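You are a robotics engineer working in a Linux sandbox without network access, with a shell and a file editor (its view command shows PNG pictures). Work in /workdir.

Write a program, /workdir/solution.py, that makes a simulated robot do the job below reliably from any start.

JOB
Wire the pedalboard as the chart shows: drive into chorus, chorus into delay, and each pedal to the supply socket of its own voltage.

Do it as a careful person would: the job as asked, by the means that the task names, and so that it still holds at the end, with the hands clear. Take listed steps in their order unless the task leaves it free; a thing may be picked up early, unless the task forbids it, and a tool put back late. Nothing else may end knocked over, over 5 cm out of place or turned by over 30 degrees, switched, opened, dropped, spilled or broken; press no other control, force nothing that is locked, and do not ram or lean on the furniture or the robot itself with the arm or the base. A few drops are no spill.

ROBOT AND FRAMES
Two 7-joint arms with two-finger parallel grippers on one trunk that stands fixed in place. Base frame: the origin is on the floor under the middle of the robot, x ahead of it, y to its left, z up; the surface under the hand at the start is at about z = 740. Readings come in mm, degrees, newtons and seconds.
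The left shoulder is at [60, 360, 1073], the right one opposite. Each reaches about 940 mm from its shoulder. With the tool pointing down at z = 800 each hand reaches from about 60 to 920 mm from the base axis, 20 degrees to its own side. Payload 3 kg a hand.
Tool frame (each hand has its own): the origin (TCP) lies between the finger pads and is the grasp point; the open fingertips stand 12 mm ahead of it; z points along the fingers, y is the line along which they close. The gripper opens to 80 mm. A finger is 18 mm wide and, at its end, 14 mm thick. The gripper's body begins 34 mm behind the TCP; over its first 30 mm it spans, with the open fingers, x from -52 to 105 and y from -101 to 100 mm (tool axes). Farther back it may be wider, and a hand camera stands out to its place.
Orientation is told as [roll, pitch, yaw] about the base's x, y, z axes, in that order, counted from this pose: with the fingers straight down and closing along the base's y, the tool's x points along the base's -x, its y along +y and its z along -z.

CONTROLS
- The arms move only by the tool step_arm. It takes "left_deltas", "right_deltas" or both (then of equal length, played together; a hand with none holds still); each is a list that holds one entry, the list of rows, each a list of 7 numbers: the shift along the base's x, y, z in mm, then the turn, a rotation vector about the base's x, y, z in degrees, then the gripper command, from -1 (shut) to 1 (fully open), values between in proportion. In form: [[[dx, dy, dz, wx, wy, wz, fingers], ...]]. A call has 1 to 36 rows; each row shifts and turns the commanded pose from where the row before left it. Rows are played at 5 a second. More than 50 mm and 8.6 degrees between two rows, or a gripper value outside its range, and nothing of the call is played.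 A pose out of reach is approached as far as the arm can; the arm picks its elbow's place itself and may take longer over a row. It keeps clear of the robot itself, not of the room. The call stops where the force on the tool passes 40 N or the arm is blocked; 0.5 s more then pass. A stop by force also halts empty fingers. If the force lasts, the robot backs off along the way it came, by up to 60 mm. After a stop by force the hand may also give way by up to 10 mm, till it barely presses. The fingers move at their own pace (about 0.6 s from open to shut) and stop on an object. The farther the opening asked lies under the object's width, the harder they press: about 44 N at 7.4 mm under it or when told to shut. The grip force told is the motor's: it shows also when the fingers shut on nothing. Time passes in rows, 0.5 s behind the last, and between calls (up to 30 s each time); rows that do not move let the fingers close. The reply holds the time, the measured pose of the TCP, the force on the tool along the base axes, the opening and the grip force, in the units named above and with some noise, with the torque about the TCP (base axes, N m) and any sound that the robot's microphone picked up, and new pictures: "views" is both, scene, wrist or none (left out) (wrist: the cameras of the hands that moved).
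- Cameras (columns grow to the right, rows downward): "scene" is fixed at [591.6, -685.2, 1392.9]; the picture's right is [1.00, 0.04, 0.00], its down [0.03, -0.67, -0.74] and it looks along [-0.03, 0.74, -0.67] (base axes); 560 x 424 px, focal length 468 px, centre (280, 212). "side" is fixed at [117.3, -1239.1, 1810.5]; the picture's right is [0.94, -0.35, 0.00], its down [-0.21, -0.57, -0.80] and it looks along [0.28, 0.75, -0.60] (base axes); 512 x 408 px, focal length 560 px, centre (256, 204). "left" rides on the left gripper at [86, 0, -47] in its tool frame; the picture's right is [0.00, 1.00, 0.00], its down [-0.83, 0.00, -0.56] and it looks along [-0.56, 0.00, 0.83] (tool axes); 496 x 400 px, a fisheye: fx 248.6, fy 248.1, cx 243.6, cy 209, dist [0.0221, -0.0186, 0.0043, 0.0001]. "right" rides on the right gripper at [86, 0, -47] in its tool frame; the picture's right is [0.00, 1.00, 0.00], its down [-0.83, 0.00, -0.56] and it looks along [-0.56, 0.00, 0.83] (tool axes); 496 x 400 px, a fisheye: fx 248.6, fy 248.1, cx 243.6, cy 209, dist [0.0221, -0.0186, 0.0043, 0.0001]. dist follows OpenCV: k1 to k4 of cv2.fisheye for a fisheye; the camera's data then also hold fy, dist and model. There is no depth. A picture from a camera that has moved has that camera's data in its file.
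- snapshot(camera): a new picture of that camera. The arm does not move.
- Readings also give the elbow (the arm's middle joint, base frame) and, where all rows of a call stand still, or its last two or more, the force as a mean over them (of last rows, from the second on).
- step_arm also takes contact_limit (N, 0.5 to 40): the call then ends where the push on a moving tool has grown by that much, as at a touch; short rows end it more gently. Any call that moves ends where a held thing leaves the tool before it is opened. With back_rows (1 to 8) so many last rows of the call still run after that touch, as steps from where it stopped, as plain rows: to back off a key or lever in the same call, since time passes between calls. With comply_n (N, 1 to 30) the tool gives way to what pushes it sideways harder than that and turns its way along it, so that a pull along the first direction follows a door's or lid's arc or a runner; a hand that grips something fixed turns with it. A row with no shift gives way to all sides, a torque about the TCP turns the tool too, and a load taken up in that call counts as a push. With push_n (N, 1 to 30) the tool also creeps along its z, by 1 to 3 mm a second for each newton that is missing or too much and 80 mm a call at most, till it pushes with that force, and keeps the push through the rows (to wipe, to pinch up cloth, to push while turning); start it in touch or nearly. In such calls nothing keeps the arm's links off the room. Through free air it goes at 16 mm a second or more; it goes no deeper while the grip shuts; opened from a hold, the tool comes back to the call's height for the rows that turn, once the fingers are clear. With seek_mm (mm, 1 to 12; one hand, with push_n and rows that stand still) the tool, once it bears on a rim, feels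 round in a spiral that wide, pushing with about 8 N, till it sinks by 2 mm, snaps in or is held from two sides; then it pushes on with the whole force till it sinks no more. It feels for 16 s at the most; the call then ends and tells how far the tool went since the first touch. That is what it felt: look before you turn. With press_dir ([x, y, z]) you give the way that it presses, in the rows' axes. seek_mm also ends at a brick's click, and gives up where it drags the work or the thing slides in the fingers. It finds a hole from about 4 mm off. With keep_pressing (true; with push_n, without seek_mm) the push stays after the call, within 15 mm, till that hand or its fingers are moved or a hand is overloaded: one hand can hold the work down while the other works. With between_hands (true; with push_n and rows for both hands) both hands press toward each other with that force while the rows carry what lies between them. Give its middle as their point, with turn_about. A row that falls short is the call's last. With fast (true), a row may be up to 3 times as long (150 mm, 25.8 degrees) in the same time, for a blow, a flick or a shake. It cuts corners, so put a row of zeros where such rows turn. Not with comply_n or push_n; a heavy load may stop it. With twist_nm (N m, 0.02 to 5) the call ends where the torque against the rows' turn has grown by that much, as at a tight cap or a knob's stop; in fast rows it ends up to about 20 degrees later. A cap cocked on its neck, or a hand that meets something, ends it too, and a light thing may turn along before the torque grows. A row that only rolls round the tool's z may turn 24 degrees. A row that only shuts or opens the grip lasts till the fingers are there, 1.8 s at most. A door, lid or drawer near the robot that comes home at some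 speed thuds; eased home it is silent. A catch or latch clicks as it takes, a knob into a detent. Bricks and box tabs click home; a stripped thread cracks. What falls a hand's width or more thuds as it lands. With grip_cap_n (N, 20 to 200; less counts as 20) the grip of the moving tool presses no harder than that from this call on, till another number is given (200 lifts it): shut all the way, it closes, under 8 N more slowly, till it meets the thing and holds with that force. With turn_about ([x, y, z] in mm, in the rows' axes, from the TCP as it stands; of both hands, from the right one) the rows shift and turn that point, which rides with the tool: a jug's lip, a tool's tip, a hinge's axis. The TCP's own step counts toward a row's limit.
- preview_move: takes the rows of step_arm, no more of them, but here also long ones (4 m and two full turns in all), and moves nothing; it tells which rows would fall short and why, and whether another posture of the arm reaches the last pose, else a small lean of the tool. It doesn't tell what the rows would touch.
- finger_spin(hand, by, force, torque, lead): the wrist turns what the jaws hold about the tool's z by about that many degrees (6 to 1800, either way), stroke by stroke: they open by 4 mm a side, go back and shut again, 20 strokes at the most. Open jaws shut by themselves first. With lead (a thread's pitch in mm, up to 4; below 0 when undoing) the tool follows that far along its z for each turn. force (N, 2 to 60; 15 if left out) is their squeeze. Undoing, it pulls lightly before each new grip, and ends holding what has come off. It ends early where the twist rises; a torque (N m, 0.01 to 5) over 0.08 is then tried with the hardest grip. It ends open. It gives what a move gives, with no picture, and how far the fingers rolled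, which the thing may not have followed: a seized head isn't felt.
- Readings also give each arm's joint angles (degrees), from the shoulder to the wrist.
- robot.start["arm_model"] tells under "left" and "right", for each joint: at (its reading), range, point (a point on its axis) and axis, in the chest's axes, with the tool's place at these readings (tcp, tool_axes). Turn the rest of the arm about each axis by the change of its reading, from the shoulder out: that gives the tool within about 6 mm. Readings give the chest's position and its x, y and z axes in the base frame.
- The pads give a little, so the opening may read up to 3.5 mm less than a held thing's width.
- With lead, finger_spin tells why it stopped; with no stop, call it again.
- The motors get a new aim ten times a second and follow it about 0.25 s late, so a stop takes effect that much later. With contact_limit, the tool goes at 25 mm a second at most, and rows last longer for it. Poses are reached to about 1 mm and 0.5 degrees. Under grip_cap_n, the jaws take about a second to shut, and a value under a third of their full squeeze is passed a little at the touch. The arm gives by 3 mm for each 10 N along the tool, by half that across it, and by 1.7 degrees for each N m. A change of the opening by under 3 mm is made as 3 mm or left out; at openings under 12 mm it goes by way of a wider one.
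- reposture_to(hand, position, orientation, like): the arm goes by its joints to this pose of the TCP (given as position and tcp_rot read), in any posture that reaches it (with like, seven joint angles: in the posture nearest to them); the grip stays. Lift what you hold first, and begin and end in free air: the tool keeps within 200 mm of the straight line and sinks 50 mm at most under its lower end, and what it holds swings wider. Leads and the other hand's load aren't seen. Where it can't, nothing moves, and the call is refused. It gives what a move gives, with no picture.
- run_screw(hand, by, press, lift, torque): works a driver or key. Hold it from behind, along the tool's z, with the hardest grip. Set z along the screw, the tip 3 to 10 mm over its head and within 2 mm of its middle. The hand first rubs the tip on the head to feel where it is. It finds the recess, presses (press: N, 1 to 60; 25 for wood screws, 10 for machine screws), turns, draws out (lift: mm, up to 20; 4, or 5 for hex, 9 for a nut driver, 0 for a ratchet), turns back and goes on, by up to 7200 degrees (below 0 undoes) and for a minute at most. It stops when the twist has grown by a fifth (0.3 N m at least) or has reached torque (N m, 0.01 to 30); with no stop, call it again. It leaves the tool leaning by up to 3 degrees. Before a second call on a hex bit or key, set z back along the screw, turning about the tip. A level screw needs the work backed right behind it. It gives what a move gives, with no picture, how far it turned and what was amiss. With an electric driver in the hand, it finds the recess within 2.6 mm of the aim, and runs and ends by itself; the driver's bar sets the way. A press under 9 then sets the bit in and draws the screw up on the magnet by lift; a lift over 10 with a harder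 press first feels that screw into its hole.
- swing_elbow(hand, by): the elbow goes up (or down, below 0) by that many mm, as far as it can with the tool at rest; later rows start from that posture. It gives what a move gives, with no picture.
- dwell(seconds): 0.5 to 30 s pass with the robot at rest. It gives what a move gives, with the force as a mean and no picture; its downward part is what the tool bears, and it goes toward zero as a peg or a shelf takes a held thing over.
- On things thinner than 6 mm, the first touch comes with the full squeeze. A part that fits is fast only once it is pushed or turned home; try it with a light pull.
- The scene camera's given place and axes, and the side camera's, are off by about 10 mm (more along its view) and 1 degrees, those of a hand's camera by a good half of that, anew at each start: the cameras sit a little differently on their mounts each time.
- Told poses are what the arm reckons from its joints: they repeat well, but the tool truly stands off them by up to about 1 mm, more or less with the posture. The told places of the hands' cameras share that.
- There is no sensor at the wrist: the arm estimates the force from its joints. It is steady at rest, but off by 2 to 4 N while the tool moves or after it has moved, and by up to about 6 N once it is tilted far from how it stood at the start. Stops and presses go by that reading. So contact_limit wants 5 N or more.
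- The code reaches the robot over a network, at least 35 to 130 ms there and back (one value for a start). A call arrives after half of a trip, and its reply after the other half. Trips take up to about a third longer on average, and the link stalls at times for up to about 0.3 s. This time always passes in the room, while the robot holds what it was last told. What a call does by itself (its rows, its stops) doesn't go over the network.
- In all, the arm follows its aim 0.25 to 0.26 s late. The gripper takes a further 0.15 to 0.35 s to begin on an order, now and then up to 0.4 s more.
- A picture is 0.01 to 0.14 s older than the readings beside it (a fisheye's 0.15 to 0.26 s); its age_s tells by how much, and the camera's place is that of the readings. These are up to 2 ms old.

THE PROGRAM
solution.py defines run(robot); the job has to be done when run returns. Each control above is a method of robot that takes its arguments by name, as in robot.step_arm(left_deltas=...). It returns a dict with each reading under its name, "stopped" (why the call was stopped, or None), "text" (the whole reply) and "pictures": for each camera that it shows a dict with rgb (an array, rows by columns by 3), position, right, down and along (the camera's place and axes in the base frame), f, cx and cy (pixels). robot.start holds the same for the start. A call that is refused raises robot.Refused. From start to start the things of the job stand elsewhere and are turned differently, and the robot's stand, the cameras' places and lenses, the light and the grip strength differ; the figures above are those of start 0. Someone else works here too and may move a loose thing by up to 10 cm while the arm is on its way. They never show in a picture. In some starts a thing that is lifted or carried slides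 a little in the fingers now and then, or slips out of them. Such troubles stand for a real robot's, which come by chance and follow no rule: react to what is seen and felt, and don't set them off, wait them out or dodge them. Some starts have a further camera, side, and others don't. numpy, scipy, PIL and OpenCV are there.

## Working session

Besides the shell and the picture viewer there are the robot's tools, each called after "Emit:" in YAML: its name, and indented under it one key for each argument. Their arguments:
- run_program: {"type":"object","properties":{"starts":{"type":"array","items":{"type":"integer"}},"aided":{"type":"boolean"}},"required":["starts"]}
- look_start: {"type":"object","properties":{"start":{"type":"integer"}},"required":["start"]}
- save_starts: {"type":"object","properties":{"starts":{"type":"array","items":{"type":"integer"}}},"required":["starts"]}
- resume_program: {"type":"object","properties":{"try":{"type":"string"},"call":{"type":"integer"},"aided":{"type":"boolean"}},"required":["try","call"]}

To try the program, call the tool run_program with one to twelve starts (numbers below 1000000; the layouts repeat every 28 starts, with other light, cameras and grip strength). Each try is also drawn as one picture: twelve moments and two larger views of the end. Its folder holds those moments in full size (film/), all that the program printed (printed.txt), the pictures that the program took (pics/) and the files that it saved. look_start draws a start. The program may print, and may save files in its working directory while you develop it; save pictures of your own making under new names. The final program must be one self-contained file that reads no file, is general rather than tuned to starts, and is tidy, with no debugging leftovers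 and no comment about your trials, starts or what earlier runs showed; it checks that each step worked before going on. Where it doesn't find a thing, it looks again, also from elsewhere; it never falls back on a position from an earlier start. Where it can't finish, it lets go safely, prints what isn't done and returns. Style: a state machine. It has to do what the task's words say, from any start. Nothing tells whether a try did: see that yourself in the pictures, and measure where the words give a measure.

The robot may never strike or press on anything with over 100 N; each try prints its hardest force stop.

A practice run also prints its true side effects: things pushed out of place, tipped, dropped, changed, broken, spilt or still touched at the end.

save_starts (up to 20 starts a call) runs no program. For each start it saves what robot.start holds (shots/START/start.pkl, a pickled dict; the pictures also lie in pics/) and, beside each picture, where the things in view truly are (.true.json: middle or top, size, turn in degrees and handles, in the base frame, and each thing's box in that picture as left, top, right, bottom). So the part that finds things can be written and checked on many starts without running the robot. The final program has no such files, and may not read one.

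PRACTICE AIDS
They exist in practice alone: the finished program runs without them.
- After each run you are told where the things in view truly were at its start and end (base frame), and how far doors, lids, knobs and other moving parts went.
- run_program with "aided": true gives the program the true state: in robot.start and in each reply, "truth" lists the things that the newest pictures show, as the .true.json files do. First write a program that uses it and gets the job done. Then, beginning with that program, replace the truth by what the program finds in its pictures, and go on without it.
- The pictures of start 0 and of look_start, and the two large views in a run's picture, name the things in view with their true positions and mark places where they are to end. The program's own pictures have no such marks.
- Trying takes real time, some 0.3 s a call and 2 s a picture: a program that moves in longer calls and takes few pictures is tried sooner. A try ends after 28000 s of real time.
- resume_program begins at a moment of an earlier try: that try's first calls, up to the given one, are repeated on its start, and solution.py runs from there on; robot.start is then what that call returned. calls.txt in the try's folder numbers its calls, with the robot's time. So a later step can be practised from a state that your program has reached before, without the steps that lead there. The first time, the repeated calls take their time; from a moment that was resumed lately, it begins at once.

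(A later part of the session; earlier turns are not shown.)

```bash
        self.held = None                   # the held plug's middle in tool axes, and the pitch that makes it level
        self.untouched = []                # the plugs as they lay before the present lead was hoisted
        self.expected = None               # where that lead's loose plug should lie
        self.setbacks = []                 # places where a grasp came to nothing
        self.rounds = self.troubles = 0

    def run(self):
        state = State.FIND_BOARD
        while state is not State.DONE:
            LOG.tag = state.name.lower()  #DEV
            try:
                state = getattr(self, state.name.lower())()
            except (Trouble, self.rig.robot.Refused) as trouble:
                print(f"{state.name}: {trouble}")
                self.troubles += 1
                state = State.FINISH if self.troubles > MOST_SETBACKS + 3 else State.RECOVER

    # ---- helpers

    def parking(self, hand):
        return pose([330, SIDE[hand] * 400, 1050])

    def idle_hand(self):
        return HANDS[1 - HANDS.index(self.plan.hand)]

    def holds(self):
        return self.held is not None and self.rig.width(self.plan.hand) > self.plan.grasp.thickness - 4.5

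    def carry_along(self, waypoints, stride=30.0, rest=1):
        self.rig.travel({self.plan.hand: waypoints}, stride, rest)
        if not self.holds():
            raise Trouble("the plug has left the fingers")

    def lower_to_table(self, target):
        """Goes down until the hand or its load touches something. Returns how far above `target` that is."""
        rig, hand = self.rig, self.plan.hand
        rig.travel({hand: [shifted(target, 15 * UP)]}, stride=25)
        rig.move({hand: [shifted(target, -6 * UP)]}, stride=2, contact_limit=6)
        return rig.pose(hand)[2] - target[2]

    def open_link(self):
        """The link to work on: one that is begun, else the next in the order of the task."""
        unfinished = [link for link in self.links if not self.seated.issuperset(link[1:])]
        return max(unfinished, key=lambda link: len(self.seated.intersection(link[1:])), default=None)

    # ---- states

    def find_board(self):
        rig = self.rig
        pedals = search_pedals(rig)
        if pedals is None:
            raise Trouble("the pedals aren't in sight")
        board, views = first_board(rig, pedals)
        if board is None:
            raise Trouble("the sockets aren't in sight")
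        views += calibration_views(rig, board)
        board, rig.mounts, _ = calibrate(views, board, rig.mounts)
        LOG.note("board", board=vars(board), mounts=rig.mounts, err=_)  #DEV
        self.links = read_wiring(views, board)
        self.board = board
        return State.SURVEY

    def survey(self):
        """Looks over the table, from further stands if need be, and plans the next move."""
        rig, board, link = self.rig, self.board, self.open_link()
        if rig.heard("pop") or link is None:
            return State.CHECK_SOCKETS
        self.rounds += 1
        if self.rounds > MOST_ROUNDS or self.troubles > MOST_SETBACKS:
            return State.FINISH
        kind, views = link[0], []
        free_leads = sum(other[0] is kind and not self.seated.intersection(other[1:]) for other in self.links)
        corners = np.array([board.place(out, board.middle() + left, 0)[:2] for out in (-125, 430) for left in (-450, 450)])
        rig.opening = {hand: 80.0 for hand in HANDS}
        for out, height, pitch, shifts in SURVEY_STANDS:
            for shift in shifts[::-1] if self.plan and self.plan.hand == "right" else shifts:
                views += rig.look_from({hand: camera_pose(board.place(out, board.middle() + shift + SIDE[hand] * 230,
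                                                                      TABLE_Z + height), board.yaw, pitch)
                                        for hand in HANDS})
            table = Map(views, board, corners.min(axis=0), corners.max(axis=0), 1.0, 5.0)
            self.planner = planner = Planner(rig, board, table, link, self.seated, self.setbacks)
            if planner.anchor:
                heel = board.socket(*planner.anchor) - (kind.body + kind.relief) * board.inward
                _, plug, certainty = sort_out(table, kind, free_leads, heel, self.suspicion)
                plugs = [plug] if plug and certainty > 5 else []
            else:
                plugs = self.untouched = sort_out(table, kind, free_leads)[0]
            LOG.survey(self, link, free_leads, plugs)  #DEV
            for plan in itertools.islice(planner.plans(plugs), 12):
                start = plan.grasp.pose(plan.yaw)
                if rig.reaches(plan.hand, [at_height(start, CLEAR_Z), start, *planner.withdrawal(start), *plan.way]):
                    self.plan = plan
                    LOG.plan(self)  #DEV
                    return State.APPROACH
        if planner.anchor:
            return State.UNPLUG
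        raise Trouble(f"no {kind.name} lead is to be had")

    def suspicion(self, plug):
        """What speaks against a plug being the loose end of the lead that is half plugged in."""
        unmoved = any(np.linalg.norm(plug.centre - old.centre) < 10 and abs(wrap(plug.heading - old.heading)) < 20
                      for old in self.untouched)
        return 15 * unmoved + (0 if self.expected is None else min(np.linalg.norm(plug.centre - self.expected) / 25, 10))

    def approach(self):
        """Goes over the chosen plug and places it exactly, in case it has been moved or was misjudged."""
        rig, plan = self.rig, self.plan
        plug = plan.grasp.plug
        above = at_height(plan.grasp.pose(plan.yaw), CLEAR_Z)
        above[4] = min(above[4], 15)
        rig.travel({plan.hand: [at_height(above, CLEAR_Z + 50), above], self.idle_hand(): [self.parking(self.idle_hand())]},
                   rest=4)
        table = Map([rig.look(plan.hand)], self.board, plug.centre - 75, plug.centre + 75, 0.5, plug.kind.diameter / 2)
        found = [seen for seen in find_plugs(table, plug.kind, margin=1.2, least=0.65)
                 if np.linalg.norm(seen.centre - plug.centre) < 14 and abs(wrap(seen.heading - plug.heading)) < 25]
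        LOG.close(self, found)  #DEV
        if not found:
            self.setbacks.append(plan.grasp.pose()[:2])
            raise Trouble("the plug isn't where it was seen")
        plan.grasp.plug = found[0]
        if self.planner.clearance(plan.grasp.pose(), plan.grasp.opening) < 3:
            self.setbacks.append(plan.grasp.pose()[:2])
            raise Trouble("the plug lies too near the board for this grasp")
        self.crowded = clutter(table, plug.kind, plan.grasp.pose()[:2], found[0].heading, plan.grasp.opening / 2 + 14) > 0.03
        return State.GRIP

    def grip(self):
        """Feels for the table and shuts the fingers just above it, or just above any cable beside the plug."""
        rig, plan = self.rig, self.plan
        grasp, hand = plan.grasp, plan.hand
        kind, target = grasp.plug.kind, grasp.pose(plan.yaw)
        self.setbacks.append(target[:2])
        rig.opening[hand] = grasp.opening
        rig.travel({hand: [at_height(target, CLEAR_Z - 5)]}, rest=2)
        touch = self.lower_to_table(target)
        if touch > kind.diameter / 2 + 3:
            raise Trouble("the fingers came down on something beside the plug")
        lift = POWER.gauge + 0.4 if self.crowded and abs(grasp.pitch) <= 10 else 1.2
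        rig.travel({hand: [shifted(target, max(touch + 0.6, min(touch, 0.8) + lift) * UP)]})
        rig.set_fingers(hand, 0.0)
        LOG.say("grip", touch=touch, crowded=self.crowded, w=rig.width(hand))  #DEV
        if not grasp.thickness - 4.5 < rig.width(hand) < kind.diameter + 0.5:
            raise Trouble(f"the fingers shut to {rig.width(hand)} mm, which isn't the plug")
        here = rig.pose(hand)
        middle = np.array([*grasp.plug.centre, TABLE_Z + kind.diameter / 2 + (touch / 2 if touch > 2 else touch)])
        self.held = ((middle - here[:3]) @ tool_axes(*here[3:]) * [1, 0, 1], grasp.pitch)
        return State.CARRY

    def carry(self):
        plan = self.plan
        way = self.planner.withdrawal(self.rig.aim[plan.hand])
        if plan.socket is None:
            self.carry_along(way)
            return State.SET_DOWN
        if plan.landing is None:
            self.carry_along(way + plan.way, rest=4)
        else:
            self.carry_along(way + plan.way[:1], stride=35, rest=4)
            self.expected = plan.landing
            self.carry_along(plan.way[1:], rest=4)
        return State.INSERT

    def home_pose(self):
        """The pose at which the held plug is seated."""
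        middle, pitch = self.held
        place = self.board.socket(*self.plan.socket) - self.plan.grasp.plug.kind.body / 2 * self.board.inward
        return pose(place - tool_axes(0, pitch, self.board.yaw) @ middle, self.board.yaw, pitch)

    def insert(self):
        """Feels the pin into its socket and pushes until the plug snaps home."""
        rig, hand, inward = self.rig, self.plan.hand, self.board.inward
        kind = self.plan.grasp.plug.kind
        for search in (5, 8):
            if kind is PATCH:
                measured = held_patch_plug(rig.look(hand))
                LOG.say("held", guess=self.held, measured=measured, fit=LOG.fit)  #DEV
                self.held = measured or self.held
            if not (-22 < self.held[1] < 10 and self.held[0][0] < 2):
                break
            home = self.home_pose()
            ready = shifted(home, -(kind.pin + 4) * inward)
            self.carry_along([at_height(ready, rig.aim[hand][2]), ready], stride=12)
            rig.heard("snap")
            rig.move({hand: []}, rest=4, push_n=20, seek_mm=search, press_dir=inward.tolist())
            seated, short = rig.heard("snap"), (home - rig.pose(hand))[:3] @ inward
            LOG.say("seek", off=rig.pose(hand) - home, snap=seated, w=rig.width(hand))  #DEV
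            if not seated and self.holds() and short < kind.pin - 3.5:
                self.push_home(home)
                seated, short = rig.heard("snap"), (home - rig.pose(hand))[:3] @ inward
                LOG.say("push", off=rig.pose(hand) - home, snap=seated, w=rig.width(hand))  #DEV
            if seated and short < 7:
                return State.RELEASE
            back = shifted(rig.pose(hand), (short - kind.pin - 12) * inward)
            self.carry_along([back, at_height(back, CARRY_Z)], stride=8, rest=4)
            rig.heard("pop")
        raise Trouble(f"the {kind.name} plug didn't go home")

    def push_home(self, home):
        """With the pin's tip in the socket, brings the plug into line and pushes it in."""
        rig, hand, inward = self.rig, self.plan.hand, self.board.inward
        here = rig.pose(hand)
        short = (home - here)[:3] @ inward
        if short > 20:
            straight = shifted(home, -short * inward)
            straight[4] = here[4] - math.degrees((here[2] - home[2]) / (short + 18))
            rig.move({hand: [straight]}, stride=2)
            here = straight
        rig.move({hand: [shifted(here, (short + 9) * inward)]}, stride=3, contact_limit=28)
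        rig.move({hand: [shifted(rig.pose(hand), -0.5 * inward)]})

    def release(self):
        rig, plan = self.rig, self.plan
        self.seated.add(plan.socket)
        self.held, self.troubles, self.setbacks = None, 0, []
        rig.set_fingers(plan.hand, plan.grasp.plug.kind.diameter + 6)
        rig.travel({plan.hand: [at_height(shifted(rig.aim[plan.hand], -3 * self.board.inward), CLEAR_Z)]}, stride=15)
        rig.opening[plan.hand] = 80.0
        rig.look_from({plan.hand: camera_pose(self.board.place(95, self.planner.left(plan.socket), TABLE_Z + 190), self.board.yaw)})  #DEV
        return State.SURVEY

    def set_down(self):
        rig, plan = self.rig, self.plan
        self.carry_along(plan.way[:1])
        self.lower_to_table(plan.way[1])
        rig.travel({plan.hand: [shifted(rig.aim[plan.hand], 1.5 * UP)]})
        self.held, self.expected = None, plan.way[1][:2]
        rig.set_fingers(plan.hand, plan.grasp.opening)
        rig.travel({plan.hand: [at_height(rig.aim[plan.hand], CLEAR_Z)]}, stride=25)
        return State.SURVEY

    def unplug(self):
        raise Trouble("unplugging isn't written")

    def recover(self):
        """Lays down what is still held, or else brings empty hands up out of the way."""
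        rig, plan = self.rig, self.plan
        if self.holds() and plan.socket is not None:
            plan.socket = None
            target = self.planner.resting_place(plan.hand, plan.grasp, rig.aim[plan.hand])
            if target is not None:
                plan.way = [at_height(target, CARRY_Z), target]
                return State.SET_DOWN
        self.held = None
        for hand in HANDS:
            if rig.opening[hand] < 1:
                rig.set_fingers(hand, rig.width(hand) + 8)
                self.expected = rig.pose(hand)[:2]
            if rig.aim[hand][2] < CLEAR_Z:
                rig.move({hand: [at_height(rig.aim[hand], CLEAR_Z + 10)]}, stride=20)
        return State.SURVEY if self.board else State.FIND_BOARD

    def check_sockets(self):
        return State.SURVEY if self.open_link() else State.FINISH

    def finish(self):
        rig = self.rig
        rig.opening = {hand: 80.0 for hand in HANDS}
        rig.move({hand: [at_height(rig.aim[hand], max(rig.aim[hand][2], CLEAR_Z + 50)), self.parking(hand)] for hand in HANDS})
        undone = [f"{a[0]} to {b[0]}" for _, a, b in self.links if not self.seated.issuperset((a, b))]
        if not self.links:
            print("Not done: the board wasn't found, so nothing is wired.")
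        else:
            print("Not done: " + ", ".join(undone) + "." if undone else "The pedalboard is wired.")
        rig.robot.snapshot(camera="scene")  #DEV
        return State.DONE


def run(robot):
    robot = LOG.wrap(robot)  #DEV
    Job(robot).run()
    LOG.end()  #DEV
E
sed -i 's/^import itertools/import enum\nimport itertools/; s/from dataclasses import dataclass, field/from dataclasses import dataclass/; /csgraph/d; s/from scipy import ndimage, sparse/from scipy import ndimage/' src/a_base.py
cat > src/z_dev.py <<'E'


import pickle, time
np.set_printoptions(suppress=True,precision=1,linewidth=200)
class _Log:
    def __init__(s): s.tag=''; s.f=None; s.t0=time.time(); s.truth=None; s.time=0; s.txt=None; s.calls=0
    def _w(s,item):
        if s.f is None: s.f=open('log.pkl','wb')
        pickle.dump(item,s.f); s.f.flush()
    def say(s,name,**kw):
        if s.txt is None: s.txt=open('log.txt','w')
        f=lambda v: '%.1f'%v if isinstance(v,float) else '('+' '.join(map(f,v))+')' if isinstance(v,(tuple,list)) else str(v)
        s.txt.write('%3d %4.0f %s %s\n'%(s.calls,s.time,name,' '.join(k+'='+f(v) for k,v in kw.items()))); s.txt.flush()
    def move(s,rig,paths,options,stopped=None):
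        r=rig.reading; s.time=r['time_s']
        s._w(dict(kind='move',tag=s.tag,call=s.calls,paths=paths,options=options,stopped=stopped,reading={k:v for k,v in r.items() if k not in('pictures',)}))
        if r.get('heard') and s.tag!='insert': s.say('HEARD',tag=s.tag,what=r['heard'])
        if stopped and not options: s.say('STOP',tag=s.tag,why=stopped[:150])
    def look(s,rig,view):
        s._w(dict(kind='look',tag=s.tag,call=s.calls,hand=view.hand,picture=view.picture,mount=rig.mounts[view.hand].copy(),pose=rig.pose(view.hand),width=rig.width(view.hand),time=rig.reading['time_s'],truth=s.truth))
    def note(s,name,**kw): s._w(dict(kind='note',name=name,tag=s.tag,call=s.calls,**kw))
    def P(s,p): return '%.0f,%.0f@%.0f:%.2f'%(*p.centre,p.heading,p.score)
    def survey(s,job,link,free,plugs):
        ch=s.sorted[2]
        s.note('survey',link=(link[0].name,*link[1:]),seated=set(job.seated),free=free,untouched=[(p.centre,p.heading) for p in job.untouched],expected=job.expected,setbacks=list(job.setbacks))
        s.say('survey',link=link[0].name,plugs=[s.P(p) for p in plugs],costs=[float(c[0]) for c in ch[:3]],exp=job.expected)
    def plan(s,job):
        p=job.plan; g=p.grasp
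        s.say('PLAN',hand=p.hand,plug=s.P(g.plug),g=(g.ahead,g.skew,g.pitch),yaw=float(p.yaw),to=p.socket or p.way[-1],cost=float(p.cost))
    def close(s,job,found):
        s.note('close',plug=(job.plan.grasp.plug.kind.name,job.plan.grasp.plug.centre,job.plan.grasp.plug.heading))
        s.say('close',found=[s.P(p) for p in found])
    def end(s): s.say('end',real=time.time()-s.t0,cpu=time.process_time())
    def wrap(s,robot):
        class P:
            def __getattr__(_,n):
                f=getattr(robot,n)
                if n not in('snapshot','step_arm','preview_move'): return f
                def g(**k):
                    s.calls+=1; r=f(**k)
                    if n=='snapshot': s.truth=r.get('truth')
                    return r
                return g
        return P()
LOG=_Log()
E
cat > tmp/t12.py <<'E'
exec(open('dev/off.py').read())
import os; os.chdir('tmp')
class R: start=pickle.load(open('/workdir/shots/0/start.pkl','rb'))
for run in ('008_start21','008_start4'):
    L=load(run); b,m=getboard(L); V=views(L,['table'],m)
    T=Map(V,b,b.origin[:2]+[-400,-450],b.origin[:2]+[120,450],1.0,5); rig=Rig(R)
    links=read_wiring(views(L,['calib'],m),b); print(LOG.labels[2])
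    for link in links:
        F,_,_=sort_out(T,link[0],2 if link[0] is PATCH else 3); t=time.time()
        pl=Planner(rig,b,T,link,set(),[])
        for p in itertools.islice(pl.plans(F),2):
            g=p.grasp; print(link[0].name,p.hand,LOG.P(g.plug),(g.ahead,g.skew,g.pitch),round(p.yaw),p.socket or p.way[-1],p.landing,p.way[0],round(p.cost,1),round(time.time()-t,1))
E
./mk.sh && python3 tmp/t12.py
```

```text
[33, 62, 34, 60, 35, 57]
patch left 606,288@105:1.00 (-2.5, 0, 0) 105 ('drive', 2) [433.5  79.6] [ 519.1  102.3 1020.5    0.     0.    14.9] 1.3 0.6
patch left 606,288@105:1.00 (-2.5, -12, 0) 93 ('drive', 2) [433.5  79.6] [ 519.1  102.3 1020.5    0.     0.    14.9] 2.7 0.7
patch right 643,-372@-87:0.98 (-2.5, 0, 0) -87 ('delay', 0) [447.2  24.8] [ 523.8  -19.6 1020.5    0.     0.   -30.1] 0.7 0.6
patch right 643,-372@-87:0.98 (-2.5, 0, 0) -87 ('chorus', 2) [433.3 -38.5] [ 518.8  -15.8 1020.5    0.     0.    14.9] 0.7 0.6
power left 407,-258@-142:0.93 (-2.5, 0, 0) -142 ('drive', 1) [ 320.1 -157.6] [ 364.5  -81.1 1260.     0.     0.    51.6] 3.2 0.4
power left 492,189@100:0.94 (-2.5, 0, 0) 100 ('drive', 1) [ 320.1 -157.6] [ 364.5  -81.1 1260.     0.     0.    51.6] 3.4 0.4
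power right 524,-391@-100:0.97 (-2.5, 0, 0) -100 ('supply', 2) [320.5  59.3] [ 364.6  -17.5 1260.     0.     0.   -60.1] 1.6 0.5
power right 524,-391@-100:0.97 (-2.5, 0, 0) -100 ('chorus', 1) [ 394.4 -320.3] [ 417.5 -234.9 1260.     0.     0.    74.9] 1.6 0.5
power right 524,-391@-100:0.97 (-2.5, 0, 0) -100 ('supply', 1) [320.6  90.3] [ 364.7   13.5 1260.     0.     0.   -60.1] 1.6 0.3
power right 492,189@100:0.94 (-2.5, 0, 0) 100 ('supply', 1) [320.6  90.3] [ 364.7   13.5 1260.     0.     0.   -60.1] 1.9 0.3
[33, 63, 32, 61, 34, 59]
patch left 724,317@96:0.99 (-2.5, 0, 0) 96 ('drive', 2) [534.4 128.8] [ 619.9  151.6 1020.5    0.     0.    14.9] 2.0 0.4
patch left 724,317@96:0.99 (-2.5, 0, -10) 96 ('drive', 2) [534.4 128.8] [ 619.9  151.6 1020.5    0.   -10.    14.9] 3.4 0.4
patch left 724,317@96:0.99 (-2.5, 0, -10) 96 ('chorus', 2) [534.3  10.8] [ 619.8   33.6 1020.5    0.   -10.    14.9] 6.7 0.5
patch left 724,317@96:0.99 (-2.5, -12, -10) 84 ('chorus', 2) [534.3  10.8] [ 619.8   33.6 1020.5    0.   -10.    14.9] 8.7 0.5
power left 652,278@103:0.98 (-2.5, 0, 0) 103 ('drive', 1) [ 421.1 -108.5] [ 465.5  -31.9 1260.     0.     0.    59.9] 1.9 0.5
power left 598,-161@-89:0.96 (-2.5, 0, 0) -89 ('drive', 1) [ 421.1 -108.5] [ 465.5  -31.9 1260.     0.     0.    59.9] 2.3 0.5
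power left 652,278@103:0.98 (-2.5, 0, 0) 103 ('chorus', 1) [ 421.  -226.5] [ 465.3 -149.9 1260.     0.     0.    55.5] 2.4 0.5
power left 598,-161@-89:0.96 (-2.5, 0, 0) -89 ('chorus', 1) [ 421.  -226.5] [ 465.3 -149.9 1260.     0.     0.    55.5] 2.8 0.5
power right 641,-311@-92:0.99 (-2.5, 0, 0) -92 ('supply', 1) [421.4 140. ] [ 465.6   63.3 1260.     0.     0.   -60.1] 2.9 0.4
power right 598,-161@-89:0.96 (-2.5, 0, 0) -89 ('supply', 1) [421.4 140. ] [ 465.6   63.3 1260.     0.     0.   -60.1] 3.7 0.4
```

```bash
cd /workdir && ls -la . src dev runs | head -120 && cat mk.sh && wc -l src/*
```

```text
.:
total 124
drwxr-xr-x 10 agent agent  4096 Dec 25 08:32 .
drwxr-xr-x 22 root  root   4096 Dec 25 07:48 ..
drwxr-xr-x  2 agent agent  4096 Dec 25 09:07 __pycache__
drwxr-xr-x  2 agent agent  4096 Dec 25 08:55 dev
-rwxr-xr-x  1 agent agent    98 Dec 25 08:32 mk.sh
drwxr-xr-x  2 agent agent  4096 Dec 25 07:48 pics
drwxr-xr-x 16 agent agent  4096 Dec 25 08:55 runs
drwxr-xr-x 30 agent agent  4096 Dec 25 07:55 shots
-rw-r--r--  1 agent agent 75004 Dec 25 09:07 solution.py
drwxr-xr-x  2 agent agent  4096 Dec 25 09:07 src
drwxr-xr-x  3 agent agent  4096 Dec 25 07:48 start0
drwxr-xr-x  2 agent agent  4096 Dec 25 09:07 tmp

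dev:
total 60
drwxr-xr-x  2 agent agent 4096 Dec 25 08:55 .
drwxr-xr-x 10 agent agent 4096 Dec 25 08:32 ..
-rw-r--r--  1 agent agent 1137 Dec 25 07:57 e1.py
-rw-r--r--  1 agent agent 1469 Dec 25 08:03 e2.py
-rw-r--r--  1 agent agent 1078 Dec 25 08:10 e3.py
-rw-r--r--  1 agent agent  857 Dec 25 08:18 e4.py
-rw-r--r--  1 agent agent  819 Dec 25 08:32 e5.py
-rw-r--r--  1 agent agent  488 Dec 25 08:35 e6.py
-rw-r--r--  1 agent agent  908 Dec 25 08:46 e7.py
-rw-r--r--  1 agent agent 2454 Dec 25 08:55 e8.py
-rw-r--r--  1 agent agent 1398 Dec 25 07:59 geo0.py
-rw-r--r--  1 agent agent  802 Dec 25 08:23 layouts.py
-rw-r--r--  1 agent agent 1724 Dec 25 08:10 lib0.py
-rw-r--r--  1 agent agent 1852 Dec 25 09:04 off.py
-rw-r--r--  1 agent agent 1380 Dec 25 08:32 x.py

runs:
total 64
drwxr-xr-x 16 agent agent 4096 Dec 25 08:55 .
drwxr-xr-x 10 agent agent 4096 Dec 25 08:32 ..
drwxr-xr-x  3 agent agent 4096 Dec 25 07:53 002_start1
drwxr-xr-x  4 agent agent 4096 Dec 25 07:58 004_start0
drwxr-xr-x  4 agent agent 4096 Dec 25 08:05 005_start0
drwxr-xr-x  4 agent agent 4096 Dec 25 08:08 006_start0
drwxr-xr-x  4 agent agent 4096 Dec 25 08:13 007_start0
drwxr-xr-x  4 agent agent 4096 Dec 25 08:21 008_start21
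drwxr-xr-x  4 agent agent 4096 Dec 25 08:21 008_start4
drwxr-xr-x  4 agent agent 4096 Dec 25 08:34 009_start0
drwxr-xr-x  4 agent agent 4096 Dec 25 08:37 010_start0
drwxr-xr-x  4 agent agent 4096 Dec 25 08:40 011_start0
drwxr-xr-x  4 agent agent 4096 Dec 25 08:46 012_start0
drwxr-xr-x  4 agent agent 4096 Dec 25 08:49 013_start0
drwxr-xr-x  4 agent agent 4096 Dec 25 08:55 014_start0
drwxr-xr-x  4 agent agent 4096 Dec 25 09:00 015_start0

src:
total 100
drwxr-xr-x  2 agent agent  4096 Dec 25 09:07 .
drwxr-xr-x 10 agent agent  4096 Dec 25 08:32 ..
-rw-r--r--  1 agent agent  4494 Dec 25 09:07 a_base.py
-rw-r--r--  1 agent agent 10334 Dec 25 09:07 b_board.py
-rw-r--r--  1 agent agent 15118 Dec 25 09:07 c_table.py
-rw-r--r--  1 agent agent  1898 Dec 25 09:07 d_held.py
-rw-r--r--  1 agent agent  6963 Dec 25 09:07 e_rig.py
-rw-r--r--  1 agent agent  4572 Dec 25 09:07 f_survey.py
-rw-r--r--  1 agent agent 13815 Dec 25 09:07 g_plan.py
-rw-r--r--  1 agent agent 15107 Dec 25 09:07 h_job.py
-rw-r--r--  1 agent agent  2703 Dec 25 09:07 z_dev.py
#!/bin/bash
cd /workdir; cat src/[a-z]_*.py "$@" > solution.py; python3 -m py_compile solution.py
  106 src/a_base.py
  209 src/b_board.py
  283 src/c_table.py
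   34 src/d_held.py
  149 src/e_rig.py
   86 src/f_survey.py
  253 src/g_plan.py
  305 src/h_job.py
   45 src/z_dev.py
 1470 total
```

```bash
cd /workdir && cat src/a_base.py src/b_board.py
```

```text
"""Wires the pedalboard: two patch leads between the pedals, one power lead per pedal to the supply.

Units are mm, degrees and newtons; positions are in the robot's base frame.
"""
import enum
import itertools
import math
from dataclasses import dataclass

import cv2
import numpy as np
from scipy import ndimage
from scipy.optimize import least_squares, minimize
from scipy.spatial.transform import Rotation

HANDS = ("left", "right")
SIDE = {"left": 1.0, "right": -1.0}
UP = np.array([0.0, 0.0, 1.0])
TABLE_Z = 740.0
FINGERTIP = 12.0                       # the fingertips stand this far ahead of the TCP
CAMERA_IN_TOOL = np.array([86.0, 0.0, -47.0])
FINGER_SHAPE = ((9, (0, 14), (-10, 12)), (11, (3, 27), (-34, -8)))      # half x, y outward from the pad, z
HAND_SHAPE = (((-20, 20), (-102, 102), (-90, -34)), ((65, 106), (-22, 22), (-90, -45)),
              ((-53, -28), (-22, 22), (-90, -47)))                      # body, camera and connector, in tool axes


class Trouble(Exception):
    """A step went wrong in a way that the job has to react to."""


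def unit(degrees):
    """The level unit vector with this heading."""
    return np.array([math.cos(math.radians(degrees)), math.sin(math.radians(degrees)), 0.0])


def wrap(degrees):
    return (degrees + 180.0) % 360.0 - 180.0


def lattice(*axes):
    return np.array(list(itertools.product(*axes)), float)


def tool_axes(roll=0.0, pitch=0.0, yaw=0.0):
    """The tool's axes, as columns, for an orientation as the robot tells it."""
    return Rotation.from_euler("xyz", [roll, pitch, yaw], degrees=True).as_matrix() @ np.diag([-1.0, 1.0, -1.0])


# ---------------------------------------------------------------- cameras

class View:
    """A picture from a hand camera. `mount` corrects the camera's told place: a shift and a turn in its own axes."""

    def __init__(self, hand, picture, mount, tool_pose, opening):
        self.hand, self.opening = hand, opening
        self.picture = picture  #DEV
        self.tcp, self.tool = tool_pose[:3], tool_axes(*tool_pose[3:])
        self.rgb = np.ascontiguousarray(picture["rgb"])
        u, _, vt = np.linalg.svd(np.stack([picture["right"], picture["down"], picture["along"]], axis=1))
        self.told_axes = u @ vt
        self.told_position = np.array(picture["position"], float)
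        self.focal = np.array([picture["f"], picture.get("fy", picture["f"])])
        self.centre = np.array([picture["cx"], picture["cy"]])
        self.dist = np.array(picture.get("dist", np.zeros(4)), float)
        self.set_mount(mount)

    def set_mount(self, mount):
        self.position = self.told_position + self.told_axes @ mount[:3]
        self.axes = self.told_axes @ Rotation.from_rotvec(mount[3:], degrees=True).as_matrix()

    def _stretch(self, angle):
        k, a2 = self.dist, angle * angle
        return 1 + a2 * (k[0] + a2 * (k[1] + a2 * (k[2] + a2 * k[3])))

    def project(self, points):
        local = (np.asarray(points, float) - self.position) @ self.axes
        radius = np.hypot(local[..., 0], local[..., 1]) + 1e-9
        angle = np.arctan2(radius, local[..., 2])
        return local[..., :2] * (angle * self._stretch(angle) / radius)[..., None] * self.focal + self.centre

    def rays(self, pixels):
        flat = (np.asarray(pixels, float) - self.centre) / self.focal
        radius = np.hypot(flat[..., 0], flat[..., 1]) + 1e-12
        angle = radius
        for _ in range(6):
            angle = radius / self._stretch(angle)
        local = np.concatenate([flat * (np.sin(angle) / radius)[..., None], np.cos(angle)[..., None]], axis=-1)
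        return local @ self.axes.T

    def resample(self, points, image=None):
        """The picture, or an image of its size, as it falls on a grid of points."""
        pixels = self.project(points).astype(np.float32)
        return cv2.remap(self.rgb if image is None else image, pixels[..., 0], pixels[..., 1], cv2.INTER_LINEAR)


def plane_grid(origin, row_step, column_step, rows, columns):
    return (np.asarray(origin, float) + np.arange(rows)[:, None, None] * np.asarray(row_step, float)
            + np.arange(columns)[None, :, None] * np.asarray(column_step, float))


def peaks(score, radius, least):
    """Rows and columns of the local maxima that reach `least`, the best first."""
    top = cv2.dilate(score, np.ones((2 * radius + 1, 2 * radius + 1), np.uint8))
    found = np.argwhere((score >= top) & (score >= least))
    return found[np.argsort(-score[found[:, 0], found[:, 1]])]


# ---------------------------------------------------------------- the board

PEDALS = ("drive", "chorus", "delay")
BOXES = PEDALS + ("supply",)
BOX_HUES = {"drive": (5, 21), "chorus": (88, 128), "delay": (38, 75)}    # as on the chart
BOX_SATURATION = {"drive": 160, "chorus": 60, "delay": 95}
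SOCKET_PITCH = 31.0
SOCKET_HEIGHT = 36.5
LABEL_HEIGHT = 15.0


def colour_mask(rgb, box):
    hsv = cv2.cvtColor(rgb, cv2.COLOR_RGB2HSV)
    low, high = BOX_HUES[box]
    return (hsv[..., 0] >= low) & (hsv[..., 0] <= high) & (hsv[..., 1] >= BOX_SATURATION[box]) & (hsv[..., 2] > 30)


def spot_pedals(views):
    """Rough place of each pedal's middle socket from its colour, or None if a pedal isn't seen."""
    step = 3.0
    grid = plane_grid([400, -600, TABLE_Z + SOCKET_HEIGHT], [step, 0, 0], [0, step, 0], 200, 400)
    places = {}
    for box in PEDALS:
        found = []
        for view in views:
            mask = cv2.morphologyEx(colour_mask(view.resample(grid), box).astype(np.uint8), cv2.MORPH_CLOSE,
                                    np.ones((3, 3), np.uint8))
            count, labels, stats, _ = cv2.connectedComponentsWithStats(mask)
            for label in range(1, count):
                blob = grid[labels == label]
                front = blob[blob[:, 0] < blob[:, 0].min() + 25]
                if 4000 < len(blob) * step ** 2 < 30000 and 70 < np.ptp(front[:, 1]) < 135:
                    place = np.array([blob[:, 0].min() + 10, front[:, 1].mean(), TABLE_Z + SOCKET_HEIGHT])
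                    found.append((np.linalg.norm(place - view.position), place))
        if not found:
            return None
        places[box] = min(found, key=lambda entry: entry[0])[1]
    gaps = [np.linalg.norm(places[a] - places[b]) for a, b in itertools.combinations(PEDALS, 2)]
    return places if 80 < min(gaps) and max(gaps) < 330 else None


def ring_kernel(inner, outer, step):
    reach = int(7.0 / step)
    radius = np.hypot(*np.mgrid[-reach:reach + 1, -reach:reach + 1]) * step
    kernel = np.clip((radius - inner) / step + 0.5, 0, 1) * np.clip((outer - radius) / step + 0.5, 0, 1)
    return (kernel / kernel.sum()).astype(np.float32)


def find_holes(view, middle, along):
    """Dark round holes near the upright plane through `middle` along `along`: (pixel, point, box, strength) each."""
    step, margin = 0.5, 17
    nearest = middle + along * ((view.position - middle) @ along)
    grid = plane_grid(nearest - 220 * along - 36 * UP, step * UP, step * along, 144, 880)
    rgb = view.resample(grid)
    value = rgb.max(axis=2).astype(np.float32)
    core, smooth = (cv2.GaussianBlur(value, (0, 0), sigma / step) for sigma in (1.2, 0.9))
    sectors = np.array([np.roll(smooth, np.round(4.7 / step * unit(a)[:2]).astype(int), (0, 1))
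                        for a in range(0, 360, 45)])
    darkest, brightest = sectors.min(axis=0), sectors.max(axis=0)
    strength = (darkest - core) / (darkest + 8) - 0.25 * (brightest - darkest) / (brightest + 8)
    edge_kernel, around = ring_kernel(3.2, 4.2, step) - ring_kernel(-1, 2.4, step), ring_kernel(5.0, 7.0, step)
    holes = []
    for row, column in peaks(strength[margin:-margin, margin:-margin], 8, 0.07)[:40] + margin:
        near = rgb[row - 14:row + 15, column - 14:column + 15]
        shares = {box: (colour_mask(near, box) * around).sum() for box in PEDALS}
        box = max(PEDALS, key=shares.get)
        if shares[box] < 0.6:
            box = "supply"
            if (np.ptp(near, axis=2) * around).sum() > 0.45 * (darkest[row, column] + 8):
                continue
        edge = cv2.matchTemplate(value[row - 17:row + 18, column - 17:column + 18], edge_kernel, cv2.TM_CCORR)
        weight = np.maximum(edge - 0.8 * edge.max(), 0) + 1e-6
        point = (grid[row - 3:row + 4, column - 3:column + 4] * weight[..., None]).sum(axis=(0, 1)) / weight.sum()
        holes.append((view.project(point), point, box, float(strength[row, column])))
    return holes


def find_socket_rows(holes, along):
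    """For each box the best row of three evenly spaced holes, ordered against `along`, that is from left to right."""
    rows = {}
    for box in BOXES:
        own = sorted((hole for hole in holes if hole[2] == box), key=lambda hole: -hole[1] @ along)[:30]
        best = 0.0
        for trio in itertools.combinations(own, 3):
            a, b, c = (hole[1] for hole in trio)
            strength = min(hole[3] for hole in trio) + 0.3 * sum(hole[3] for hole in trio)
            if (abs(np.linalg.norm(a - c) - 2 * SOCKET_PITCH) < 14 and np.linalg.norm(a + c - 2 * b) < 3.5
                    and abs(a[2] - c[2]) < 7 and strength > best):
                best, rows[box] = strength, trio
    return rows


def locate_row(view, trio):
    """Where the middle hole of a level row is, judged by how wide the row looks."""
    a, b, c = view.rays([hole[0] for hole in trio])
    width = np.linalg.norm(a / a[2] - c / c[2])
    return view.position - b / b[2] * 2 * SOCKET_PITCH / width


class Board:
    """The row of boxes. Its frame: `inward` points into the sockets, `along` to the left along the faces."""

    def __init__(self, origin, yaw, offsets):
        self.origin, self.yaw, self.offsets = np.array(origin, float), float(yaw), dict(offsets)
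        self.inward, self.along = unit(yaw), unit(yaw + 90)

    def socket(self, box, index):
        """The mouth of a socket; index 0 is the box's left one."""
        return self.origin + self.along * (self.offsets[box] + (1 - index) * SOCKET_PITCH)

    def place(self, out, left, z):
        """The point `out` in front of the faces and `left` of the origin."""
        point = self.origin - out * self.inward + left * self.along
        return np.array([point[0], point[1], z])

    def coordinates(self, points):
        offset = np.asarray(points, float)[..., :2] - self.origin[:2]
        return -offset @ self.inward[:2], offset @ self.along[:2]

    def span(self):
        """From where to where along the board the boxes stand."""
        ends = [self.offsets[box] + side * (54.0 if box == "supply" else 47.0) for box in BOXES for side in (-1, 1)]
        return min(ends), max(ends)

    def middle(self):
        return float(np.mean(self.span()))

    def solids(self):
        """The plate, the boxes and their knobs as ranges of out, left and z."""
        low, high = self.span()
        return [((-135, 2.5), (low - 11, high + 11), (TABLE_Z + 11, TABLE_Z + 25)),
                ((-120, 0), (low, high), (TABLE_Z + 25, TABLE_Z + 64)),
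                ((-120, -24), (low, high), (TABLE_Z + 25, TABLE_Z + 77))]


def adjust(sightings, board, mounts):
    """Fits the board and both camera mounts to sightings (view, box, index, pixel).

    Returns the board, the mounts and each sighting's error in pixels.
    """
    by_view = {}
    for number, (view, *_) in enumerate(sightings):
        by_view.setdefault(id(view), (view, []))[1].append(number)
    pixels = np.array([sighting[3] for sighting in sightings])
    which = np.array([BOXES.index(sighting[1]) for sighting in sightings])
    within = np.array([(1 - sighting[2]) * SOCKET_PITCH for sighting in sightings])
    first_offsets = np.array([board.offsets[box] for box in BOXES])

    def unpack(x):
        origin = board.origin + x[12] * board.inward + x[13] * UP
        return Board(origin, x[14], zip(BOXES, x[15:])), {"left": x[:6], "right": x[6:12]}

    def errors(x):
        trial, trial_mounts = unpack(x)
        points = trial.origin + (x[15:][which] + within)[:, None] * trial.along
        found = np.empty_like(pixels)
        for view, numbers in by_view.values():
            view.set_mount(trial_mounts[view.hand])
            found[numbers] = view.project(points[numbers])
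        return found - pixels

    def residuals(x):
        return np.concatenate([errors(x).ravel(), x[:12] / np.tile([12, 12, 20, 1.5, 1.5, 1.5], 2),
                               (x[15:] - first_offsets) / 500])

    x = np.concatenate([mounts["left"], mounts["right"], [0, 0, board.yaw], first_offsets])
    x = least_squares(residuals, x, loss="soft_l1", f_scale=3.0, max_nfev=25).x
    x = least_squares(residuals, x, loss="cauchy", f_scale=1.0, max_nfev=25).x
    return *unpack(x), np.linalg.norm(errors(x), axis=1)



def label_picture(views, board, box, index):
    """The white print over a socket, seen straight on, from the view that faces it best."""
    middle = board.socket(box, index) + LABEL_HEIGHT * UP

    def clearness(view):
        offset = middle - view.position
        column, row = view.project(middle)
        in_sight = 40 < column < view.rgb.shape[1] - 40 and 40 < row < view.centre[1] + 60
        return in_sight * (offset @ board.inward) / np.linalg.norm(offset) ** 2

    step = 0.33
    grid = plane_grid(middle + 15.5 * board.along + 8.5 * UP, -step * UP, -step * board.along, 52, 94)
    ink = max(views, key=clearness).resample(grid).min(axis=2).astype(np.float32)
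    paper, white = np.percentile(ink, [35, 97]).tolist()
    return cv2.GaussianBlur(np.clip((ink - paper) / (white - paper + 1), 0, 1), (0, 0), 1.0)


def read_wiring(views, board):
    """The links that the chart asks for, as (kind of lead, socket, socket), with the sockets told by their labels."""
    labels = {(box, index): label_picture(views, board, box, index) for box in BOXES for index in range(3)}

    def likeness(a, b):
        return max(cv2.matchTemplate(labels[p], labels[q][5:-5, 4:-4], cv2.TM_CCOEFF_NORMED).max()
                   for p, q in ((a, b), (b, a)))

    def breadth(socket):
        return int(labels[socket][8:-8, 10:-10].max(axis=0).sum())

    inputs = {box: min((0, 2), key=lambda index: breadth((box, index))) for box in PEDALS}    # IN is shorter than OUT
    fits = np.array([[likeness((box, 1), ("supply", index)) for index in range(3)] for box in PEDALS])
    totals = sorted((fits[range(3), order].sum(), order) for order in itertools.permutations(range(3)))
    LOG.labels = (labels, fits, [breadth((box, k)) for box in PEDALS for k in (0, 2)])  #DEV
    if totals[-1][0] - totals[-2][0] < 0.06:
        raise Trouble("the voltages on the labels can't be told apart")
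    return ([(PATCH, (a, 2 - inputs[a]), (b, inputs[b])) for a, b in zip(PEDALS, PEDALS[1:])]
            + [(POWER, (box, 1), ("supply", index)) for box, index in zip(PEDALS, totals[-1][1])])
```

Emit:
run_program:
  starts: [1,2]
  aided: true

```text
start 1: the program ran to its end; ended at 807 s after 1019 calls; force stops 1, the hardest at 40 N; side effects: none; picture: runs/016_start1/film.png
truly, at the start (base frame, mm): patch lead middle [668.0, 263.0, 743.0]; patch plug middle [680.0, 388.0, 747.0], turned 175.0 degrees; patch plug middle [658.0, 137.0, 747.0], turned -5.0 degrees; patch lead middle [698.0, -105.0, 743.0]; patch plug middle [721.0, 19.0, 747.0], turned 170.0 degrees; patch plug middle [678.0, -230.0, 747.0], turned -10.0 degrees; power lead middle [524.0, 14.0, 742.0]; power plug middle [505.0, 259.0, 745.0], turned -176.0 degrees; power plug middle [542.0, -231.0, 745.0], turned -176.0 degrees; power lead middle [605.0, 110.0, 742.0]; power plug middle [603.0, 356.0, 745.0], turned -180.0 degrees; power plug middle [606.0, -136.0, 745.0], turned -180.0 degrees; power lead middle [640.0, 126.0, 742.0]; power plug middle [641.0, 372.0, 745.0], turned 180.0 degrees; power plug middle [638.0, -119.0, 745.0], turned 180.0 degrees; switch ring middle [614.0, -406.0, 757.0], turned -90.0 degrees
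truly, at the end (base frame, mm): patch lead middle [653.0, 191.0, 766.0]; patch plug middle [727.0, 219.0, 776.0], turned 90.0 degrees; patch plug middle [727.0, 163.0, 776.0], turned 90.0 degrees; patch lead middle [653.0, 74.0, 765.0]; patch plug middle [727.0, 45.0, 776.0], turned 91.0 degrees; patch plug middle [727.0, 101.0, 776.0], turned 89.0 degrees; power lead middle [495.0, 9.0, 742.0]; power plug middle [505.0, 252.0, 746.0], turned -8.0 degrees; power plug middle [542.0, -230.0, 746.0], turned -160.0 degrees; power lead middle [608.0, -4.0, 755.0]; power plug middle [717.0, 132.0, 776.0], turned -93.0 degrees; power plug middle [717.0, -151.0, 776.0], turned -88.0 degrees; power lead middle [624.0, 84.0, 755.0]; power plug middle [717.0, 250.0, 776.0], turned -101.0 degrees; power plug middle [717.0, -89.0, 776.0], turned -88.0 degrees; thumb wheel middle [566.0, -406.0, 758.0], turned -90.0 degrees
SURVEY: no power lead is to be had
SURVEY: no power lead is to be had
SURVEY: no power lead is to be had
SURVEY: no power lead is to be had
SURVEY: no power lead is to be had
SURVEY: no power lead is to be had
SURVEY: no power lead is to be had
SURVEY: no power lead is to be had
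SURVEY: no power lead is to be had
SURVEY: no power lead is to be had
SURVEY: no power lead is to be had
SURVEY: no power lead is to be had
SURVEY: no power lead is to be had
SURVEY: no power lead is to be had
SURVEY: no power lead is to be had
Not done: delay to supply.

start 2: the program ran to its end; ended at 2486 s after 2582 calls; force stops 0; side effects: none; picture: runs/016_start2/film.png
truly, at the start (base frame, mm): patch lead middle [727.0, 93.0, 743.0]; patch plug middle [751.0, 216.0, 747.0], turned 166.0 degrees; patch plug middle [708.0, -31.0, 747.0], turned -10.0 degrees; patch lead middle [682.0, -280.0, 743.0]; patch plug middle [687.0, -154.0, 747.0], turned 178.0 degrees; patch plug middle [679.0, -406.0, 747.0], turned -2.0 degrees; power lead middle [530.0, -15.0, 742.0]; power plug middle [527.0, 231.0, 745.0], turned -179.0 degrees; power plug middle [533.0, -261.0, 745.0], turned -179.0 degrees; power lead middle [677.0, -13.0, 742.0]; power plug middle [648.0, 225.0, 745.0], turned -3.0 degrees; power plug middle [706.0, -250.0, 745.0], turned -7.0 degrees; power lead middle [651.0, -194.0, 743.0]; power plug middle [711.0, 42.0, 746.0], turned 179.0 degrees; power plug middle [604.0, -435.0, 745.0], turned -11.0 degrees; thumb wheel middle [566.0, -556.0, 758.0], turned -90.0 degrees
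truly, at the end (base frame, mm): patch lead middle [619.0, -64.0, 759.0]; patch plug middle [552.0, -151.0, 747.0], turned 121.0 degrees; patch plug middle [727.0, -49.0, 776.0], turned -90.0 degrees; patch lead middle [652.0, 34.0, 773.0]; patch plug middle [727.0, 13.0, 776.0], turned 90.0 degrees; patch plug middle [727.0, 69.0, 776.0], turned 90.0 degrees; power lead middle [511.0, -6.0, 742.0]; power plug middle [529.0, 238.0, 746.0], turned -9.0 degrees; power plug middle [525.0, -251.0, 746.0], turned -169.0 degrees; power lead middle [677.0, -13.0, 742.0]; power plug middle [648.0, 225.0, 746.0], turned -3.0 degrees; power plug middle [706.0, -250.0, 746.0], turned -7.0 degrees; power lead middle [645.0, -192.0, 743.0]; power plug middle [654.0, 52.0, 746.0], turned -93.0 degrees; power plug middle [604.0, -434.0, 746.0], turned 169.0 degrees; thumb wheel middle [566.0, -556.0, 758.0], turned -90.0 degrees
INSERT: the patch plug didn't go home
INSERT: the patch plug didn't go home
INSERT: the patch plug didn't go home
INSERT: the patch plug didn't go home
INSERT: the patch plug didn't go home
APPROACH: the plug isn't where it was seen
SURVEY: no patch lead is to be had
SURVEY: no patch lead is to be had
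APPROACH: the plug isn't where it was seen
APPROACH: the plug isn't where it was seen
APPROACH: the plug isn't where it was seen
APPROACH: the plug isn't where it was seen
SURVEY: the arm fell short
SURVEY: no patch lead is to be had
APPROACH: the plug isn't where it was seen
INSERT: the patch plug didn't go home
SURVEY: the arm fell short
APPROACH: the arm fell short
SURVEY: the arm fell short
SURVEY: the arm fell short
Not done: chorus to delay, drive to supply, chorus to supply, delay to supply.
```

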